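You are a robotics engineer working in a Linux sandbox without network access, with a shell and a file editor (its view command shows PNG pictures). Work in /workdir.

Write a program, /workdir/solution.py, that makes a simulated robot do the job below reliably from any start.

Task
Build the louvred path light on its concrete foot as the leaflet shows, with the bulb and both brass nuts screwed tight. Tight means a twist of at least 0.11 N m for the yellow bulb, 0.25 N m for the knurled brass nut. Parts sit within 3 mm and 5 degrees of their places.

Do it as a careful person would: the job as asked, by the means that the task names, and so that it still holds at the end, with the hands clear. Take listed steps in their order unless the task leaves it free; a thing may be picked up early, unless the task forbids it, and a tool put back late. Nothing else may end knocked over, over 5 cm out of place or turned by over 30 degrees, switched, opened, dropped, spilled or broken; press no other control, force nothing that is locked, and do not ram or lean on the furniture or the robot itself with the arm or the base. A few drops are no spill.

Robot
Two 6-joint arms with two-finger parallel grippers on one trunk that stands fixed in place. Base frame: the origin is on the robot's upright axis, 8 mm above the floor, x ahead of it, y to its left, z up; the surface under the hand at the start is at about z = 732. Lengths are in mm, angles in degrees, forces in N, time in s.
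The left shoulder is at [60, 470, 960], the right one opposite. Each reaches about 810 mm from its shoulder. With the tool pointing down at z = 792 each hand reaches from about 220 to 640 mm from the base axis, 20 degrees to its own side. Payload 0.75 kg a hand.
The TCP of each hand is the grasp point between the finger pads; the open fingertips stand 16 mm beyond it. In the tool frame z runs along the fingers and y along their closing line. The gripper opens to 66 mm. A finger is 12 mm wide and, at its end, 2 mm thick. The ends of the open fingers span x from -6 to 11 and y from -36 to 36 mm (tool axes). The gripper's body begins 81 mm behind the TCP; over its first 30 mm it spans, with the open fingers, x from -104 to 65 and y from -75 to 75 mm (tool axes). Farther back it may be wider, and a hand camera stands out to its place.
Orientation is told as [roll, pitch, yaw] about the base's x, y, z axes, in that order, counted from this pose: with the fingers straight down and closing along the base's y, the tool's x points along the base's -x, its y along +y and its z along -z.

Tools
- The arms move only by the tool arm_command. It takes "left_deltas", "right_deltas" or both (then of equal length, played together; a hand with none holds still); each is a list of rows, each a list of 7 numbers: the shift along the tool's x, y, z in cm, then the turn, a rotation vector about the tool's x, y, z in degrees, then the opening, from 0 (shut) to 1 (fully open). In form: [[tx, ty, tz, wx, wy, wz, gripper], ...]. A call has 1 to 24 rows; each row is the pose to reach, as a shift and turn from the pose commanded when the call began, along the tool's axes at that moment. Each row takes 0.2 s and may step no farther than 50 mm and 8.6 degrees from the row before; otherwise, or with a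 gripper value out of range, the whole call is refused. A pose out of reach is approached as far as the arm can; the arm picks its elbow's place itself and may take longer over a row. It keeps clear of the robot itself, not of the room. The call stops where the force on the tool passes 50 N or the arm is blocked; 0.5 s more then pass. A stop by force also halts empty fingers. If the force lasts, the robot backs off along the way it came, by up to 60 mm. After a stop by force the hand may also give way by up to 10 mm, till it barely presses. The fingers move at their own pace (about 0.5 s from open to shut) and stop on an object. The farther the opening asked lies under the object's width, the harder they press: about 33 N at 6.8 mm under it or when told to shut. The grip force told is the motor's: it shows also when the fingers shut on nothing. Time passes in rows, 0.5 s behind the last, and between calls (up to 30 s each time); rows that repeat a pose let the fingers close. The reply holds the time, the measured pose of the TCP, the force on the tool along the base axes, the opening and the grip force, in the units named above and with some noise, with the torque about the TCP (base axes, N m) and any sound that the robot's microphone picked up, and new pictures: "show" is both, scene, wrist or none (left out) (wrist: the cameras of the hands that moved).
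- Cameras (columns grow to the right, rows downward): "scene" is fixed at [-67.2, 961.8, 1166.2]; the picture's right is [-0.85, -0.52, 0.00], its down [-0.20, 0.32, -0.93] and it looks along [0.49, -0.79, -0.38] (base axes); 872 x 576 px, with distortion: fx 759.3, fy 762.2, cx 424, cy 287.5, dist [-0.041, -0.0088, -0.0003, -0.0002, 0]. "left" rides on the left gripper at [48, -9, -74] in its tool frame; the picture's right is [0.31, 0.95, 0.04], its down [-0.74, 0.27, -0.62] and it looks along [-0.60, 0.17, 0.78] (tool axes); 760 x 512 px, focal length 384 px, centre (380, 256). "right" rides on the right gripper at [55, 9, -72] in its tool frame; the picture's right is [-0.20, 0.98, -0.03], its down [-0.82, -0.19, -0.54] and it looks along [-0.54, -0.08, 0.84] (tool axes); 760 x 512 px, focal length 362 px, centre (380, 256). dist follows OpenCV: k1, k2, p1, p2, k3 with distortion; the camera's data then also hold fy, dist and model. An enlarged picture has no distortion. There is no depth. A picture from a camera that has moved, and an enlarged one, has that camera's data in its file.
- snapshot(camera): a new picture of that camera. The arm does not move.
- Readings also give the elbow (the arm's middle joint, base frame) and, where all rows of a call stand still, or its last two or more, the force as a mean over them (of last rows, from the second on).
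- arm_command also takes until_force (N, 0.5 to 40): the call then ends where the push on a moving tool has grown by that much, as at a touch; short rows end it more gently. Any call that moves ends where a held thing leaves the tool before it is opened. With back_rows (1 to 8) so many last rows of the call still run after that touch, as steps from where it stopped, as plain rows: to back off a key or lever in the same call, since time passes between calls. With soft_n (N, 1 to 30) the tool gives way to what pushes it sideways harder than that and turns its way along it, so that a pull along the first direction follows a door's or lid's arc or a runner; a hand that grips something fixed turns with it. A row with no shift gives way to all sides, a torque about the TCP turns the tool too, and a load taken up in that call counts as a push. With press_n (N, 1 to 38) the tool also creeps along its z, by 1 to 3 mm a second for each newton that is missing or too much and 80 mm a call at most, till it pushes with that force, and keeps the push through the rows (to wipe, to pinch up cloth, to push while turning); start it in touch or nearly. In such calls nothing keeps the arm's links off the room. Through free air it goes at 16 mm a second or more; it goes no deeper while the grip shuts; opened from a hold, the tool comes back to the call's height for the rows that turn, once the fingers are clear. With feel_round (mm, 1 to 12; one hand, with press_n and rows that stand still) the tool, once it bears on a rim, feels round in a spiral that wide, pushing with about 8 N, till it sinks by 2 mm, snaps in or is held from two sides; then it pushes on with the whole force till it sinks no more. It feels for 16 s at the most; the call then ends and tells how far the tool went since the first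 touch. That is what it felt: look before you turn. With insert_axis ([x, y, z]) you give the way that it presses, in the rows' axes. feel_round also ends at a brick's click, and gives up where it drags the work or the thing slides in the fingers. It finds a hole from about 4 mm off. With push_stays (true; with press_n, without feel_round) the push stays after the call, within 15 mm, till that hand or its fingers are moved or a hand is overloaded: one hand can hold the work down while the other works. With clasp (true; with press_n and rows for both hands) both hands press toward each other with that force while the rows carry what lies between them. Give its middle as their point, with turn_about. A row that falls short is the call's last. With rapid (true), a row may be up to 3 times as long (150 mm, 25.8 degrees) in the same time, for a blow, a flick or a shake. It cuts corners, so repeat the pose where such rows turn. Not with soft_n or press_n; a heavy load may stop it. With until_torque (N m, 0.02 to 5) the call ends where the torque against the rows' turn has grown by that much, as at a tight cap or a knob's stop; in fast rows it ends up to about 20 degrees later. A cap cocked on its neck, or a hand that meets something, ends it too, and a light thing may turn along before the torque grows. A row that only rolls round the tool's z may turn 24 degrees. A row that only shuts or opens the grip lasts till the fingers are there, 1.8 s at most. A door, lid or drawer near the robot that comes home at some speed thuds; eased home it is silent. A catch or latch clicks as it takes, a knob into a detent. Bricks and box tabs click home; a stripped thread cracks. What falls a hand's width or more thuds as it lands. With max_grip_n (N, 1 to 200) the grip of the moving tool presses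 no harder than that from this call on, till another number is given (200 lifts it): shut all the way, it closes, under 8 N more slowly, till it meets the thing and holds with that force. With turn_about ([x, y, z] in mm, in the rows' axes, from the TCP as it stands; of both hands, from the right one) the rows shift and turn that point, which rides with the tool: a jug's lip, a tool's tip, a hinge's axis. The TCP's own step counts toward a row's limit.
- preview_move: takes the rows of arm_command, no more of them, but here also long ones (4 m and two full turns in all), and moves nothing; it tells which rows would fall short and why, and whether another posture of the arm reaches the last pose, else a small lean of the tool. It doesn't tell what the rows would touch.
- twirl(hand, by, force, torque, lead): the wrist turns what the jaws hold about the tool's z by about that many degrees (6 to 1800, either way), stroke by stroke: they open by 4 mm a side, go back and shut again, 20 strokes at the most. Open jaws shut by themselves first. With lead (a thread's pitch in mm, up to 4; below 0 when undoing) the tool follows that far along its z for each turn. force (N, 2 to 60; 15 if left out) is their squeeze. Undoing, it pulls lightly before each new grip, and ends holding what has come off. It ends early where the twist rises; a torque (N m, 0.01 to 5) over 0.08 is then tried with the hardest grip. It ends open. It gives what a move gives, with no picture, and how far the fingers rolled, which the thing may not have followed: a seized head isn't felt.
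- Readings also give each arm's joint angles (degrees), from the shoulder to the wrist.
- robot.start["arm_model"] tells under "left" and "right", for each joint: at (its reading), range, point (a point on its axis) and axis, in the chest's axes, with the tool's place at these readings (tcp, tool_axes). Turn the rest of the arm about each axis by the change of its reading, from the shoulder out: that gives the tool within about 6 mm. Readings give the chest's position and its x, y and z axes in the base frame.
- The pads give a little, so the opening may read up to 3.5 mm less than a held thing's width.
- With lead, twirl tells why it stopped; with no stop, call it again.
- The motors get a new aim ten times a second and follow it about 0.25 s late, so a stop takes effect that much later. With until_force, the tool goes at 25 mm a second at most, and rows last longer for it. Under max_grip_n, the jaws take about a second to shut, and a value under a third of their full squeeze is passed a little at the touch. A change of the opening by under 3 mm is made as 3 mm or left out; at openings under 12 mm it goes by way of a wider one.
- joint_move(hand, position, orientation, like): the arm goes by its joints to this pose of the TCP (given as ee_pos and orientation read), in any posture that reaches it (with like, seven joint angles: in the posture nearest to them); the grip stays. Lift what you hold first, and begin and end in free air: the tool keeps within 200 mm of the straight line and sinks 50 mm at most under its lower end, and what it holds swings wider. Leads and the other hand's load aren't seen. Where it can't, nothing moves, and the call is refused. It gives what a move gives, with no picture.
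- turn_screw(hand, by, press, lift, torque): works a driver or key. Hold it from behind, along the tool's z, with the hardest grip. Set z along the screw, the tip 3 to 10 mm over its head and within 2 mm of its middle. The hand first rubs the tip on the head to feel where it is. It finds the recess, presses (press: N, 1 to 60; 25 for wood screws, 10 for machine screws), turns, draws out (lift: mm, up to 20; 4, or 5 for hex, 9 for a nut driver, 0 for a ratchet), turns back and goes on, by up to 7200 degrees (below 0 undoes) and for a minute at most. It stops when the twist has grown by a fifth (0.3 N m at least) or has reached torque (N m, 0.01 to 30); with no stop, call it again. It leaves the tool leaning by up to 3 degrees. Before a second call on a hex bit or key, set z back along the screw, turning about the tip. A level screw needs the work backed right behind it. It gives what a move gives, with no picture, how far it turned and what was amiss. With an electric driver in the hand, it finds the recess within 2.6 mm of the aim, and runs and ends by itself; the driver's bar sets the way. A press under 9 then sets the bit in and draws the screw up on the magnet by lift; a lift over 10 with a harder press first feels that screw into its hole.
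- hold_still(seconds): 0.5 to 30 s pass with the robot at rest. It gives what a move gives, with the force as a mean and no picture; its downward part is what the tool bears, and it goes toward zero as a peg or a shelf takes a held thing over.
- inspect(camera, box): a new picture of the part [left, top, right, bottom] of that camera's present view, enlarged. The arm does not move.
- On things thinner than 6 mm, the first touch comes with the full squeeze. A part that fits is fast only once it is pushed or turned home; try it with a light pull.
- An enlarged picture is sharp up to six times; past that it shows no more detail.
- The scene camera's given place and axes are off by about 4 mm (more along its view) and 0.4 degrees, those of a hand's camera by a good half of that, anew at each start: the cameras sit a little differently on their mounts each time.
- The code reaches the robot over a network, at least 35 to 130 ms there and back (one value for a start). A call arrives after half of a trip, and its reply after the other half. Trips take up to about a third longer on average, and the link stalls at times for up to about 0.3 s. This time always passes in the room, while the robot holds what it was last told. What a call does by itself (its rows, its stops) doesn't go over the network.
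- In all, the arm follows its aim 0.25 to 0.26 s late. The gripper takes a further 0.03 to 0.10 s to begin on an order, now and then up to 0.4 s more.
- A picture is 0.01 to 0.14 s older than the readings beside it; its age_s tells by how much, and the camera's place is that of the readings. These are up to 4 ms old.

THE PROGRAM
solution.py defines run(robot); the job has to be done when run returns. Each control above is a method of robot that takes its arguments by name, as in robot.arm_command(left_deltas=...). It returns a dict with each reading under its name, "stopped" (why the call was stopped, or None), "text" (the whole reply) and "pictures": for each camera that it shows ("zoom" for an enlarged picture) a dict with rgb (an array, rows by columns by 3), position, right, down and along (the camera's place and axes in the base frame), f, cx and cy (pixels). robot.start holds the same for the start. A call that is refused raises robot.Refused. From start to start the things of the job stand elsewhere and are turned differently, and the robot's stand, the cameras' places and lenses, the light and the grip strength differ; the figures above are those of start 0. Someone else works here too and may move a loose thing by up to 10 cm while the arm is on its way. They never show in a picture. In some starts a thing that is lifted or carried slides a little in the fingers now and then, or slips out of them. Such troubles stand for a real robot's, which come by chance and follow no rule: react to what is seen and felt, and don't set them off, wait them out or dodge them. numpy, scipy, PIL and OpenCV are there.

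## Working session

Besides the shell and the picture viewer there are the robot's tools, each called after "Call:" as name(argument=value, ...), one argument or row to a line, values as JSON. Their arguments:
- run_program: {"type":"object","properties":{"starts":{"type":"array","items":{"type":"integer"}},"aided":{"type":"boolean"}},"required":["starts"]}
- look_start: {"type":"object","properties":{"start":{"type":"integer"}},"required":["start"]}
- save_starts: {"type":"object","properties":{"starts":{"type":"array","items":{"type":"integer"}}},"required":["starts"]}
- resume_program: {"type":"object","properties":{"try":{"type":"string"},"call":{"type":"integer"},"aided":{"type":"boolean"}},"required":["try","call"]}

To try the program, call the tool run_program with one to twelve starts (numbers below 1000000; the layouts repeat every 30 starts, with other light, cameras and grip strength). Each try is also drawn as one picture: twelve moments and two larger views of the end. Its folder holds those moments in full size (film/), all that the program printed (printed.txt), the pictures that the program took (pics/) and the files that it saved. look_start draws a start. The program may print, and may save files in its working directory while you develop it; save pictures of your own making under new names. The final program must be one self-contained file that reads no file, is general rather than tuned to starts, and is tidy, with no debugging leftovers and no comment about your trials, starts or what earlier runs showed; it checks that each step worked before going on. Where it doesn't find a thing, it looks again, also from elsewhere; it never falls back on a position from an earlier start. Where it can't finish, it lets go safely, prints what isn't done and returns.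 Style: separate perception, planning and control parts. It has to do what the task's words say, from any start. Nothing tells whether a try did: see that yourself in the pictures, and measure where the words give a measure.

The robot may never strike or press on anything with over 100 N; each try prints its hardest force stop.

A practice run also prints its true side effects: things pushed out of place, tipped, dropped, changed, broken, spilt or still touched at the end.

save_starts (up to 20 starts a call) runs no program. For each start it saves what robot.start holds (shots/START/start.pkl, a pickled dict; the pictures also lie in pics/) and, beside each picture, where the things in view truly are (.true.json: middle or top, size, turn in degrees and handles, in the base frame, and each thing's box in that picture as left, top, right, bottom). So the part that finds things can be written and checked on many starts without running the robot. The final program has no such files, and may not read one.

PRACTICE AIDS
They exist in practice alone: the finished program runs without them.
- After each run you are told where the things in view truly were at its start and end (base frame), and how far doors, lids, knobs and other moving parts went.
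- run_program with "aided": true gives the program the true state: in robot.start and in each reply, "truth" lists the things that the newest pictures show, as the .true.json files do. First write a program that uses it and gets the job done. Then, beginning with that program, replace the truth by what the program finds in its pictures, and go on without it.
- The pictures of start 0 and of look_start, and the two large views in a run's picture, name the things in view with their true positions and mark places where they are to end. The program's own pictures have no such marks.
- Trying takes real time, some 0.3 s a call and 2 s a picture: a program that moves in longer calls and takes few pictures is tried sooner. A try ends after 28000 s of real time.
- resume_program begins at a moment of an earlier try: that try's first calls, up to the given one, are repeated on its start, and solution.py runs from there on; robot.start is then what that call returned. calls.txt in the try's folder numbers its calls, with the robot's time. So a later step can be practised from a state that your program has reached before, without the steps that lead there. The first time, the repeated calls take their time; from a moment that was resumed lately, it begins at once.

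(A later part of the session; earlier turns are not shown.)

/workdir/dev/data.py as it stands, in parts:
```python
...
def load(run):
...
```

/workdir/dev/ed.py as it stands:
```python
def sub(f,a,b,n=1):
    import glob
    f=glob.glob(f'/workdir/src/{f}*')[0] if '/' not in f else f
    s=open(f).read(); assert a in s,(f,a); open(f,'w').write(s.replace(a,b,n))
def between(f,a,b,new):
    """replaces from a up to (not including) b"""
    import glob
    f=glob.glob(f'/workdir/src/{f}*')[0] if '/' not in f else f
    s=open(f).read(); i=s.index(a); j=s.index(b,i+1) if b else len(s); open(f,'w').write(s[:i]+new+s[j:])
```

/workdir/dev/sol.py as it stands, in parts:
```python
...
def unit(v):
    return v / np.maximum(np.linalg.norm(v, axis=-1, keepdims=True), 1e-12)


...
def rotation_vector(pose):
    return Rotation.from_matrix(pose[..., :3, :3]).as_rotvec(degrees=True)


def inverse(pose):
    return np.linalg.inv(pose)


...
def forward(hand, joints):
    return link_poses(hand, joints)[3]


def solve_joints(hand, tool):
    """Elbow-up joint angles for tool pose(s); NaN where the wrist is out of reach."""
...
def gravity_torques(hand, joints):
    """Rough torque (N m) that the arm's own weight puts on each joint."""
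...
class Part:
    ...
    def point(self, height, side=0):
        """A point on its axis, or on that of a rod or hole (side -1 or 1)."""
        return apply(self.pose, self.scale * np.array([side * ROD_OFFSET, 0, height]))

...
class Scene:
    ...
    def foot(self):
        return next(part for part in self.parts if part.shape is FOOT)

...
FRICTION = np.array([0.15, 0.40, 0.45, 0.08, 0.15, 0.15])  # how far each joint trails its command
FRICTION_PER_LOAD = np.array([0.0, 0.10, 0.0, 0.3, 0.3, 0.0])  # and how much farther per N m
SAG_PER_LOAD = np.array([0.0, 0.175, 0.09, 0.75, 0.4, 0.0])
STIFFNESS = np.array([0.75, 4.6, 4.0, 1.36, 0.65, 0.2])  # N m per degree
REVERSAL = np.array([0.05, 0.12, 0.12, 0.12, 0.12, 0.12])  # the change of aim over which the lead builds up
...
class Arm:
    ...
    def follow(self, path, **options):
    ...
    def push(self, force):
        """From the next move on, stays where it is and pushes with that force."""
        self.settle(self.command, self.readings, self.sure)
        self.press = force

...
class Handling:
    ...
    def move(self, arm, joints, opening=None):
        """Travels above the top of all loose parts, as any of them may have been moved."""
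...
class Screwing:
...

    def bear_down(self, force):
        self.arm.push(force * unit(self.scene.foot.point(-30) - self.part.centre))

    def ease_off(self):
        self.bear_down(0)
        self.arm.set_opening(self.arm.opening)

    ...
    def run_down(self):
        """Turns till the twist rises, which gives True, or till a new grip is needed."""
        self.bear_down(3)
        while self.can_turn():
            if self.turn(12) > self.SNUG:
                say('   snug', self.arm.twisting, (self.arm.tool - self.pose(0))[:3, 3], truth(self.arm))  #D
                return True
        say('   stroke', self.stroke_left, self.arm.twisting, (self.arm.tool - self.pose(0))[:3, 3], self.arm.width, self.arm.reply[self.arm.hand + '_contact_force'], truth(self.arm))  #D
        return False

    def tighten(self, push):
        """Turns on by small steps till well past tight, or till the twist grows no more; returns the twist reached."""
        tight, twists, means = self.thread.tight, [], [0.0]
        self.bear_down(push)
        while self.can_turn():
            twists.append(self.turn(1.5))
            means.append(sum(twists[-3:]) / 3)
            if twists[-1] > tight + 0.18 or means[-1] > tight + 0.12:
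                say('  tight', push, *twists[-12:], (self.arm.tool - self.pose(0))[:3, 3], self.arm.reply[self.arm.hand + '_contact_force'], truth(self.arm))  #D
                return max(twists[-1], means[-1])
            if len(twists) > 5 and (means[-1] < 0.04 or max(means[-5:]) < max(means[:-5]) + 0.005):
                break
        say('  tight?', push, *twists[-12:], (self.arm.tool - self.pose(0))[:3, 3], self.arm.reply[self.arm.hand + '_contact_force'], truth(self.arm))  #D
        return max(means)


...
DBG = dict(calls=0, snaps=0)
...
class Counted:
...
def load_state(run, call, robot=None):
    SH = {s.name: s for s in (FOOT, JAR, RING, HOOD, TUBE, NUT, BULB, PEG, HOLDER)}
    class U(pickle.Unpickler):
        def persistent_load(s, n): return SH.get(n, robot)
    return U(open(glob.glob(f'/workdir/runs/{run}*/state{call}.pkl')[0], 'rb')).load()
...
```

```bash
cd /workdir && dev/lr 043_10 540 1100 xx | grep -v 'still\|station\|   at' | cut -c1-150 | head -60
```

```text
540 at 141.00 (-0.3 0.1 0.4) 3.90
541 at 138.00 (1.0 0.6 0.5) 4.40
542 at 133.50 (0.3 1.2 -3.8) 12.80
542 reached 137.34 134.50
547 seat nut (0.4 0.2 0.8) 0.27 0.77 #7
553 closed in (0.4 -0.2 0.3)
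557 see (0.1 -1.3 -0.8) 0.79 137.11
559 grip 0 (-0.2 0.5 -0.1) (-1.3 0.3 14.3) 20.00 
582 stroke 0.00 0.06 (0.4 0.7 -0.7) 20.00 [-4.6, -0.4, 3.2] 
587 see (0.0 0.3 -0.4) 0.78 136.74
591 grip 2 (-0.5 0.8 0.7) (-1.0 0.0 15.0) 20.00 
614 stroke 0.00 0.01 (0.4 1.0 -0.2) 19.20 [-5.3, -0.1, 2.8] 
619 see (-1.1 0.7 -0.9) 0.78 135.86
625 grip 4 (0.3 -0.8 0.6) (0.3 -0.8 14.6) 20.00 
648 stroke 0.00 0.07 (-1.6 1.5 -0.4) 20.00 [-5.6, -0.1, 3.5] 
653 see (-1.8 1.4 -0.7) 0.78 135.14
657 grip 2 (-0.5 0.6 0.4) (-1.0 0.2 14.4) 20.00 
680 stroke 0.00 0.03 (-0.0 1.5 -1.0) 20.00 [-5.1, 0.8, 5.2] 
685 see (-0.8 1.1 -0.5) 0.78 134.66
689 grip 2 (-0.1 0.2 0.6) (-0.5 -0.2 15.1) 19.20 
712 stroke 0.00 0.04 (-0.8 1.7 -0.1) 19.20 [-6.2, 0.3, 2.8] 
717 see (-1.6 1.4 -0.6) 0.76 134.03
721 grip 2 (0.3 -0.0 0.2) (0.1 -0.2 14.3) 20.00 
744 stroke 0.00 0.07 (-0.6 1.7 -0.9) 20.00 [3.5, -6.6, 9.9] 
749 see (-0.8 1.6 -0.8) 0.76 133.21
752 grip 1 (0.4 0.9 0.4) (-0.0 0.7 14.2) 19.60 
775 stroke 0.00 0.08 (-1.3 1.7 -1.1) 19.20 [-4.5, -1.1, 4.6] 
780 see (-1.0 2.0 -0.8) 0.76 132.41
786 grip 4 (-0.1 -0.3 1.3) (-0.0 -0.4 15.0) 20.00 
809 stroke 0.00 0.05 (-0.7 1.8 -0.2) 20.00 [3.2, -7.5, 9.9] 
814 see (-1.5 2.1 -0.7) 0.74 131.71
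820 grip 4 (-0.2 -0.3 -0.1) (0.1 -0.4 13.9) 20.00 
843 stroke 0.00 0.06 (-0.6 2.2 -1.2) 19.20 [-4.1, -0.9, 4.1] 
848 see (-1.8 1.9 -0.6) 0.75 131.12
852 grip 2 (0.5 -0.3 -0.6) (0.9 -0.5 12.6) 20.00 
869 snug 0.16 (-1.3 1.8 -2.2) 
872 tight? 10 0.03 0.10 0.09 (-1.3 5.3 -3.0) [-5.4, -6.4, 11.9] 
877 see (-2.5 5.8 -0.9) 0.74 130.25
882 grip 3 (0.3 -0.0 0.3) (1.2 -0.6 14.8) 20.00 
883 tight? 16 -0.02 (3.9 12.1 -1.7) [-2.2, -6.7, 16.3] 
888 see (3.7 10.6 0.4) 0.76 130.63
892 grip 2 (0.2 0.7 0.8) (-0.4 0.1 14.8) 20.00 
894 snug 0.22 (-0.1 2.2 0.2) 
895 tight? 16 -0.10 (3.1 10.1 -0.8) [2.1, -10.6, 16.4] 
900 see (2.2 9.4 0.1) 0.71 130.76
904 grip 2 (0.3 0.5 0.3) (0.0 -0.1 14.3) 20.00 
905 snug 0.20 (-0.0 2.7 0.2) 
906 tight? 16 0.02 (2.8 13.6 -2.2) [-1.6, -6.0, 16.1] 
911 see (5.8 6.9 -0.1) 0.33 130.61 #8 #9
916 TROUBLE the nut is not between the fingers
920 foot (17.0 7.2 -0.1) (0.5 -0.0 -21.9) 0.55 0.47 0.55 #10 #11
921 seat nut (-0.0 -0.3 0.2) 0.56 0.79 #12
927 closed in (0.3 0.3 -0.1)
931 see (0.8 0.4 -0.2) 0.77 130.71
936 grip 3 (0.3 0.2 0.6) (0.4 -0.6 14.7) 19.60 
937 snug 0.25 (-0.8 1.4 0.4) 
939 tight? 10 -0.01 0.09 (0.4 5.1 -0.0) [-5.8, -6.3, 14.4] 
944 see (-0.2 4.2 0.6) 0.77 131.32
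948 grip 2 (0.2 -0.5 0.1) (0.9 -0.3 14.9) 20.00 
950 snug 0.35 (-0.1 3.3 0.2) 
```

```bash
cd /workdir && dev/use 043_start10 517 && cat > solution.py <<'EOF'
import sys; sys.path.insert(0,'/workdir/dev')
import sol
from sol import *
def run(robot):
    robot=Counted(robot); DBG['calls']=517; job=load_state('042_start10',517,robot); L=[]
    for a in job.arms.values(): a.press=np.zeros(3)
    a=job.worker; job.hands.move(a,np.array([30,15,90,0,75,0.]),66)
    rng=np.random.default_rng(0); q0=a.aimed_joints
    for i in range(70):
        q=q0+rng.normal(size=6)*(1.5 if i%2 else 0.3)*np.array([1,1,1,1,1,3])
        a.follow([q]*3)
        L.append((solve_joints('left',a.command),a.readings,a.reply['left_contact_force'],a.reply['left_wrist_torque']))
    pickle.dump(L,open('stiff.pkl','wb'))
EOF
```

```text
(no output)
```

Call:
resume_program(
  try="042_start10",
  call=517,
)

```text
start 10: the program crashed; ended at 636 s after 10 calls; force stops 0; side effects: none; picture: runs/044_start10/film.png
truly, at the start (base frame, mm): concrete lamp foot middle [481.0, 217.0, 812.0], turned -105.0 degrees; tinted lamp jar middle [491.0, 336.0, 787.0], turned 59.0 degrees; white spacer tube middle [568.0, 302.0, 758.0], turned -20.0 degrees; white spacer tube middle [404.0, 0.0, 758.0], turned -61.0 degrees; green louvre ring middle [337.0, 533.0, 748.0], turned -161.0 degrees; white spacer tube middle [395.0, -32.0, 758.0], turned -146.0 degrees; white spacer tube middle [312.0, -56.0, 747.0], turned 35.0 degrees; green louvre ring middle [603.0, 438.0, 752.0], turned 98.0 degrees; white spacer tube middle [371.0, -16.0, 758.0], turned -87.0 degrees; white spacer tube middle [346.0, -139.0, 747.0], turned -163.0 degrees; black lamp hood middle [566.0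, -3.0, 766.0], turned 13.0 degrees; yellow bulb middle [323.0, 317.0, 761.0], turned -166.0 degrees; knurled brass nut middle [541.0, -115.0, 751.0], turned -148.0 degrees; knurled brass nut middle [435.0, -91.0, 751.0], turned 159.0 degrees; path light board middle [470.0, 200.0, 744.0], turned -88.0 degrees
truly, at the end (base frame, mm): concrete lamp foot middle [478.0, 217.0, 812.0], turned -106.0 degrees; white spacer tube middle [467.0, 177.0, 795.0], turned 81.0 degrees; green louvre ring middle [478.0, 217.0, 833.0], turned 75.0 degrees; white spacer tube middle [467.0, 176.0, 856.0], turned 20.0 degrees; green louvre ring middle [478.0, 218.0, 803.0], turned 73.0 degrees; white spacer tube middle [467.0, 177.0, 825.0], turned 1.0 degrees; black lamp hood middle [477.0, 217.0, 878.0], turned 74.0 degrees; knurled brass nut middle [541.0, -115.0, 751.0], turned -148.0 degrees; knurled brass nut middle [435.0, -91.0, 751.0], turned 159.0 degrees; path light board middle [470.0, 200.0, 744.0], turned -88.0 degrees
Traceback (most recent call last):
  File "solution.py", line 11, in run
    a.follow([q]*3)
    ~~~~~~~~^^^^^^^
  File "/workdir/dev/sol.py", line 1843, in follow
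    self.take(ask(self.robot, "arm_command", **rows, **options))
              ~~~^^^^^^^^^^^^^^^^^^^^^^^^^^^^^^^^^^^^^^^^^^^^^^
  File "/workdir/dev/sol.py", line 1765, in ask
    raise Trouble(f"a call was refused ({refusal})") from None
sol.Trouble: a call was refused (row 1 steps farther than a row can; nothing moved)
```

```bash
cd /workdir && sed -i 's/a.follow(\[q\]\*3)/a.follow([q]*3,rapid=True)/' solution.py
```

```text
(no output)
```

Call:
resume_program(
  try="042_start10",
  call=517,
)

```text
start 10: the program ran to its end; ended at 711 s after 71 calls; force stops 0; side effects: none; picture: runs/045_start10/film.png
truly, at the start (base frame, mm): concrete lamp foot middle [481.0, 217.0, 812.0], turned -105.0 degrees; tinted lamp jar middle [491.0, 336.0, 787.0], turned 59.0 degrees; white spacer tube middle [568.0, 302.0, 758.0], turned -20.0 degrees; white spacer tube middle [404.0, 0.0, 758.0], turned -61.0 degrees; green louvre ring middle [337.0, 533.0, 748.0], turned -161.0 degrees; white spacer tube middle [395.0, -32.0, 758.0], turned -146.0 degrees; white spacer tube middle [312.0, -56.0, 747.0], turned 35.0 degrees; green louvre ring middle [603.0, 438.0, 752.0], turned 98.0 degrees; white spacer tube middle [371.0, -16.0, 758.0], turned -87.0 degrees; white spacer tube middle [346.0, -139.0, 747.0], turned -163.0 degrees; black lamp hood middle [566.0, -3.0, 766.0], turned 13.0 degrees; yellow bulb middle [323.0, 317.0, 761.0], turned -166.0 degrees; knurled brass nut middle [541.0, -115.0, 751.0], turned -148.0 degrees; knurled brass nut middle [435.0, -91.0, 751.0], turned 159.0 degrees; path light board middle [470.0, 200.0, 744.0], turned -88.0 degrees
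truly, at the end (base frame, mm): concrete lamp foot middle [478.0, 217.0, 812.0], turned -106.0 degrees; white spacer tube middle [467.0, 177.0, 795.0], turned 81.0 degrees; green louvre ring middle [478.0, 217.0, 833.0], turned 75.0 degrees; white spacer tube middle [467.0, 176.0, 856.0], turned 20.0 degrees; green louvre ring middle [478.0, 218.0, 803.0], turned 73.0 degrees; white spacer tube middle [467.0, 177.0, 825.0], turned 1.0 degrees; black lamp hood middle [477.0, 217.0, 878.0], turned 74.0 degrees; knurled brass nut middle [541.0, -115.0, 751.0], turned -148.0 degrees; knurled brass nut middle [435.0, -91.0, 751.0], turned 159.0 degrees; path light board middle [470.0, 200.0, 744.0], turned -88.0 degrees
```

```bash
cd /workdir/dev && cat > t3.py <<'EOF'
from data import *
L=pickle.load(open('../runs/045_start10/stiff.pkl','rb')); D=[];T=[]
for c,q,F,M in L:
    P=forward('left',q+np.vstack([np.zeros(6),0.01*np.eye(6)]))
    Jv=(P[1:,:3,3]-P[0,:3,3])/1000/np.radians(.01); Jw=rotation_vector(P[1:]@inverse(P[0]))/.01
    T.append(-(Jv@F+Jw@M)); D.append(c-q)
D,T=np.array(D),np.array(T)
for j in range(6):
    k=np.polyfit(D[:,j],T[:,j],1); print(j+1,'K %.2f'%k[0],'corr %.2f'%np.corrcoef(D[:,j],T[:,j])[0,1],'D',np.percentile(D[:,j],[5,50,95]),'T',np.percentile(T[:,j],[5,50,95]))
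print(gravity_torques('left',q), FRICTION+FRICTION_PER_LOAD*abs(gravity_torques('left',q)), -SAG_PER_LOAD*gravity_torques('left',q)); print(np.percentile([l[2] for l in L],[5,50,95],axis=0))
EOF
python3 t3.py
```

```text
1 K 0.71 corr 0.43 D [-0.13  0.13  0.38] T [-0.41 -0.02  0.46]
2 K 0.47 corr 0.49 D [-2.55 -1.03  0.03] T [-2.14 -0.26  1.3 ]
3 K 5.19 corr 0.84 D [-0.82 -0.18  0.26] T [-3.29  0.07  3.41]
4 K 0.33 corr 0.47 D [-0.44 -0.14  0.21] T [-0.21 -0.02  0.22]
5 K 1.44 corr 0.19 D [-0.43 -0.07  0.24] T [-2.12  0.09  2.47]
6 K 0.06 corr 0.46 D [-0.29  0.14  0.46] T [-0.06  0.01  0.05]
[-0.    6.9   3.99 -0.01  0.09  0.  ] [0.15 1.09 0.45 0.08 0.18 0.15] [ 0.   -1.21 -0.36  0.01 -0.04 -0.  ]
[[-9.1  -6.2  -5.46]
 [ 1.   -0.5  -0.65]
 [10.46  5.16  3.05]]
```

```bash
cd /workdir && python3 - <<'EOF'
import sys; sys.path.insert(0,'dev')
from ed import *
sub('g_c','[0.75, 4.6, 4.0, 1.36, 0.65, 0.2]','[4.6, 4.6, 4.0, 1.36, 1.0, 0.2]')
between('h_h','    def bear_down','    def ease_off','')
sub('h_h','self.bear_down(0)\n        self.arm.set','self.arm.push(np.zeros(3))\n        self.arm.set')
sub('h_h','self.bear_down(0)','arm.push(np.zeros(3))')
sub('h_h','self.bear_down(3)','self.arm.push(-3 * UP)')
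sub('h_h','self.bear_down(push)','self.arm.push(push * unit(self.scene.foot.point(-80) - self.part.centre))')
EOF
dev/use 042_start10 517 && echo "sol.PATIENCE=0" >> solution.py
```

```text
(no output)
```

Call:
resume_program(
  try="042_start10",
  call=517,
)

```text
start 10: the program ran to its end; ended at 1601 s after 955 calls; force stops 0; side effects: none; picture: runs/046_start10/film.png
truly, at the start (base frame, mm): concrete lamp foot middle [481.0, 217.0, 812.0], turned -105.0 degrees; tinted lamp jar middle [491.0, 336.0, 787.0], turned 59.0 degrees; white spacer tube middle [568.0, 302.0, 758.0], turned -20.0 degrees; white spacer tube middle [404.0, 0.0, 758.0], turned -61.0 degrees; green louvre ring middle [337.0, 533.0, 748.0], turned -161.0 degrees; white spacer tube middle [395.0, -32.0, 758.0], turned -146.0 degrees; white spacer tube middle [312.0, -56.0, 747.0], turned 35.0 degrees; green louvre ring middle [603.0, 438.0, 752.0], turned 98.0 degrees; white spacer tube middle [371.0, -16.0, 758.0], turned -87.0 degrees; white spacer tube middle [346.0, -139.0, 747.0], turned -163.0 degrees; black lamp hood middle [566.0, -3.0, 766.0], turned 13.0 degrees; yellow bulb middle [323.0, 317.0, 761.0], turned -166.0 degrees; knurled brass nut middle [541.0, -115.0, 751.0], turned -148.0 degrees; knurled brass nut middle [435.0, -91.0, 751.0], turned 159.0 degrees; path light board middle [470.0, 200.0, 744.0], turned -88.0 degrees
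truly, at the end (base frame, mm): concrete lamp foot middle [551.0, 188.0, 812.0], turned -156.0 degrees; white spacer tube middle [512.0, 170.0, 795.0], turned 32.0 degrees; green louvre ring middle [551.0, 188.0, 834.0], turned 24.0 degrees; white spacer tube middle [512.0, 170.0, 856.0], turned -29.0 degrees; green louvre ring middle [551.0, 188.0, 803.0], turned 23.0 degrees; white spacer tube middle [512.0, 171.0, 825.0], turned -49.0 degrees; black lamp hood middle [551.0, 187.0, 878.0], turned 24.0 degrees; knurled brass nut middle [590.0, 205.0, 880.0], turned 64.0 degrees; knurled brass nut middle [512.0, 171.0, 880.0], turned -45.0 degrees; black lamp holder middle [620.0, 661.0, 761.0], turned -40.0 degrees; path light board middle [471.0, 200.0, 744.0], turned -88.0 degrees
Stopped because a pose is out of reach. Not done: nut.
```

```bash
cd /workdir; dev/lr 046_10 540 1500 xx | grep 'snug\|tight\|TROUB\|foot\|MARK' | sed 's/ 0\./ ./g' | cut -c1-150 | head -30;  dev/lr 046_10 540 1500 xx | grep ' see ' | tr -d '()' | awk '{printf "%s:%s,%s ",$1,$3,$4}'; echo; dev/lr 046_10 540 1500 xx | grep 'stroke' | sed -n '2,3p;12,16p'
```

```text
857 snug .17 (-0.6 -0.1 -1.6) 
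877 tight? 10 .18 .22 .22 .22 .28 .29 .34 .25 .27 .27 .27 .24 (-0.5 1.4 -3.2) [-2.2, 1.3, 11.0] 
893 tight? 16 -0.05 -0.00 .02 -0.07 -0.00 -0.08 (-0.5 1.6 -3.9) [0.2, -1.7, 14.8] 
894 snug .26 (-0.2 1.6 -4.7) 
907 tight? 16 -0.01 -0.01 -0.02 -0.03 -0.05 -0.06 (-0.1 .7 -4.6) [-0.2, -3.6, 14.1] 
919 snug .28 (-0.4 -1.0 .1) 
926 tight? 16 .11 .18 .22 .21 .17 .17 .18 (-0.7 -0.5 -4.5) [-1.9, -4.8, 13.2] 
940 tight? 6 .13 .12 .08 .05 .04 -0.02 (0.0 -0.2 -0.4) [1.0, -2.3, 7.9] 
953 tight? 13 .08 .09 .03 .01 -0.03 -0.04 (-0.0 .5 -2.8) [-2.3, -0.3, 12.4] 
954 snug .23 (-0.0 1.0 -3.5) 
961 tight? 13 .17 .25 .27 .31 .28 .29 .31 (-0.5 .9 -4.5) [3.8, -7.4, 15.6] 
970 foot (1.5 1.0 .1) (0.3 -0.0 -3.9) .52 .44 .48 #8 #9
971 MARK nut t 1080.80
1182 snug .13 (1.9 -1.8 2.0) 
1188 tight? 10 .01 .01 .02 .02 .03 .04 (2.1 -1.8 1.6) [-2.1, 3.6, 15.0] 
1386 snug .20 (4.4 -2.1 -1.0) 
1387 tight? 10 .13 (5.3 -2.4 -1.4) [-14.9, 10.9, 12.3] 
1399 snug .24 (3.9 -4.5 -0.5) 
1410 tight? 10 .10 (4.0 -3.6 -0.1) [-9.4, 9.2, 11.4] 
1421 snug .31 (3.9 -3.7 -0.0) 
1435 tight? 10 -0.08 -0.01 -0.05 (4.7 -2.9 -1.7) [9.4, -1.4, 17.6] 
1446 snug .21 (5.9 -3.8 1.0) 
1458 tight? 10 -0.10 (5.1 -3.6 .6) [-11.0, 10.2, 9.8] 
1470 TROUBLE a pose is out of reach
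557:0.1,-1.5 589:-0.4,0.2 619:0.3,-0.3 649:-0.0,0.1 679:0.2,-0.4 709:0.8,-0.6 740:0.2,0.0 770:0.6,-0.6 801:-0.3,-0.6 833:0.1,-0.4 882:-0.9,0.5 899:-0.2,-0.2 912:-0.1,-0.3 931:-0.6,0.6 945:0.4,-0.3 1045:0.6,-0.4 1079:0.4,0.0 1110:1.6,0.4 1142:0.9,-0.3 1174:1.6,-0.5 1203:7.5,-0.8 1236:3.2,-1.5 1270:5.3,-2.2 1304:6.2,-2.7 1337:6.1,-4.1 1367:6.7,-4.1 1392:8.9,-5.6 1404:6.9,-7.4 1415:7.0,-5.7 1426:6.5,-6.2 1440:6.8,-3.4 1451:8.7,-5.1 1463:6.0,-3.7 
614 stroke 0.00 0.03 (0.9 -0.0 0.2) 20.00 [5.5, -4.6, 10.6] 
644 stroke 0.00 0.08 (-0.3 -0.0 -1.3) 19.20 [3.6, -3.0, 7.7] 
1137 stroke 0.00 0.05 (1.0 -0.1 -1.9) 19.20 [-1.7, 2.1, 4.0] 
1169 stroke 0.00 0.06 (1.5 0.0 -1.2) 19.20 [-7.1, 4.6, 5.8] 
1198 stroke 97.79 0.10 (5.1 2.0 0.7) 19.20 [-3.9, 5.4, 6.2] 
1231 stroke 0.00 0.05 (2.0 -0.8 -1.1) 19.20 [1.3, 1.6, 8.6] 
1265 stroke 0.00 0.04 (3.6 -1.1 -2.5) 20.00 [2.8, -0.1, 10.7] 
```

```bash
cd /workdir && ls && wc -l src/*.py && cat src/g_control.py
```

```text
dev
pics
runs
shots
solution.py
src
start0
   240 src/a_geometry.py
   216 src/a_shapes.py
   320 src/b_calibration.py
   162 src/c_outline.py
   336 src/d_finding.py
   153 src/e_paths.py
   310 src/f_grasps.py
   151 src/g_control.py
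   382 src/h_handling.py
   215 src/i_job.py
  2485 total
# =====================================================================================
# Control
# =====================================================================================


class Trouble(Exception):
    """A step did not go as planned."""


def ask(robot, control, **arguments):
    try:
        return getattr(robot, control)(**arguments)
    except robot.Refused as refusal:
        raise Trouble(f"a call was refused ({refusal})") from None


def fault_of(reply):
    return reply["stopped"] or ("out of reach" in reply["text"] and "the arm fell short")


FRICTION = np.array([0.15, 0.40, 0.45, 0.08, 0.15, 0.15])  # how far each joint trails its command
FRICTION_PER_LOAD = np.array([0.0, 0.10, 0.0, 0.3, 0.3, 0.0])  # and how much farther per N m
SAG_PER_LOAD = np.array([0.0, 0.175, 0.09, 0.75, 0.4, 0.0])
STIFFNESS = np.array([4.6, 4.6, 4.0, 1.36, 1.0, 0.2])  # N m per degree
REVERSAL = np.array([0.05, 0.12, 0.12, 0.12, 0.12, 0.12])  # the change of aim over which the lead builds up
MOST_BIAS = np.array([13.0] * 3 + [2.0] * 3)


class Arm:
    """Drives one arm along true joint paths, making up for its friction and sag."""

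    def __init__(self, robot, hand):
        self.robot, self.hand = robot, hand
        self.take(robot.start)
        self.lens = robot.start["pictures"][hand]
        self.settle(forward(hand, self.readings), self.readings, sure=False)
        self.model = ArmModel(hand, inverse(self.command) @ told_camera(self.lens))
        self.opening, self.press = FULL_OPENING, np.zeros(3)
        self.held = self.load = self.grip = None  # the part in the fingers, the same in the tool frame, its grip

    def take(self, reply):
        self.reply = reply
        [say('  !!', l[:150]) for l in reply['text'].split('\n') if DBG['calls'] and not l.startswith(('left', 'right', 'chest', 'clock', 'pic', 'truth'))]  #D
        self.readings = read_joints(reply, self.hand)
        self.width = float(reply[self.hand + "_width"])

    def settle(self, command, aim, sure):
        """Starts afresh from a commanded pose; after a stop that is known only roughly."""
        self.command, self.aim, self.sure = command, aim, sure
        self.lead, self.bias = np.zeros(6), np.zeros(6)

    @property
    def joints(self):
        return self.model.true_joints(self.readings)

    @property
    def tool(self):
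        return self.model.tool(self.joints)

    @property
    def twisting(self):
        """The torque (N m) with which the wrist turns clockwise, its own friction included."""
        return -float(np.dot(self.reply[self.hand + "_wrist_torque"], self.command[:3, 2]))

    def jump(self, readings):
        """Goes to these joint readings by the robot's own move, after which the command is known."""
        pose = forward(self.hand, readings - SAG_PER_LOAD * gravity_torques(self.hand, readings))
        angles = Rotation.from_matrix((pose @ FINGERS_DOWN)[:3, :3]).as_euler("xyz", degrees=True)
        self.take(ask(self.robot, "joint_move", hand=self.hand, position=pose[:3, 3].tolist(), orientation=angles.tolist()))
        self.settle(pose, readings, sure=True)

    def rows(self, path):
        """Rows of arm_command for a list of true joint angles."""
        rows, start = [], inverse(self.command)
        for joints in path:
            aim = self.model.readings_for(joints)
            load, push = gravity_torques(self.hand, aim), push_torques(self.hand, joints, self.press)
            self.aim, self.lead = aim, np.clip(self.lead + (aim - self.aim) / REVERSAL + push, -1, 1)
            self.command = forward(self.hand, aim + (FRICTION + FRICTION_PER_LOAD * np.abs(load)) * self.lead
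                                   - SAG_PER_LOAD * load + push / STIFFNESS)
            step = start @ self.command
            rows.append([*(step[:3, 3] / 10).tolist(), *rotation_vector(step).tolist(), self.opening / FULL_OPENING])
        return rows

    def follow(self, path, **options):
        if not np.isfinite(path).all():
            raise Trouble("a pose is out of reach")
        for first in range(0, len(path), 24):
            command, aim = self.command, self.aim
            try:
                rows = {self.hand + "_deltas": self.rows(path[first:first + 24])}
                self.take(ask(self.robot, "arm_command", **rows, **options))
            except Trouble:
                self.settle(command, aim, self.sure)
                raise
            if fault := fault_of(self.reply):
                self.settle(forward(self.hand, self.readings), self.readings, sure=False)
                raise Trouble(fault)

    @property
    def aimed_joints(self):
        return self.model.true_joints(self.aim)

    def travel(self, corners):
        """Moves through free air: briskly, or gently with a load."""
        path, pace = [self.aimed_joints], (22, 9) if self.load else (40, 14)
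        for corner in corners:
            if np.abs(corner - path[-1]).max() > 0.01:
                path += joint_path(self.hand, path[-1], corner, *pace) + [corner]
        self.bias = np.zeros(6)
        self.follow(path[1:], rapid=True)

    def step(self, goal, gain=0.55, focus=FINGERTIP, **options):
        """One straight move, aimed off by what the last ones missed; returns how far the focus fell short."""
        place = shift(apply(goal, focus))
        aimed = place @ twist(self.bias) @ inverse(place) @ goal
        self.follow(straight_path(self.model, self.model.tool(self.aimed_joints), aimed, 8.0, 4.0), **options)
        miss = apply(goal, focus) - apply(self.tool, focus)
        self.bias += np.r_[gain * miss, 0.4 * np.max(gain) * rotation_vector(goal @ inverse(self.tool))]
        self.bias = np.clip(self.bias, -MOST_BIAS, MOST_BIAS)
        return miss

    def roll(self, angle, **options):
        """Turns the wrist clockwise."""
        angles = np.linspace(0, angle, int(np.ceil(angle / 6)) + 1)[1:, None]
        self.follow(list(self.aimed_joints + angles * JOINT_SIGN[self.hand] * np.eye(6)[5]), **options)

    def push(self, force):
        """From the next move on, stays where it is and pushes with that force."""
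        self.settle(self.command, self.readings, self.sure)
        self.press = force

    def set_opening(self, opening, **options):
        self.opening = float(np.clip(opening, 0, FULL_OPENING))
        self.follow([self.aimed_joints], **options)

    def foresee(self, joints, opening):
        """A blank view as the camera would have it in that posture."""
        camera = forward(self.hand, self.model.readings_for(joints)) @ self.model.bracket
        place = dict(zip(("right", "down", "along", "position"), camera[:3].T))
        return View({**self.lens, **place}, self.model, opening)

    def picture(self, target, radius):
        """The camera's view, enlarged about a ball of that radius."""
        local = apply(inverse(self.model.camera(self.readings)), target)
        full = np.array([self.lens["cx"], self.lens["cy"]], float)
        share = np.clip(self.lens["f"] * radius * norm(local) / local[2] ** 2 / full[1], 0.2, 1)
        middle = np.clip(full + self.lens["f"] * local[:2] / local[2], share * full, (2 - share) * full)
        box = np.rint([*(middle - share * full), *(middle + share * full)]).astype(int)
        reply = ask(self.robot, "inspect", camera=self.hand, box=box.tolist())
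        return View(reply["pictures"]["zoom"], self.model, self.width)
```

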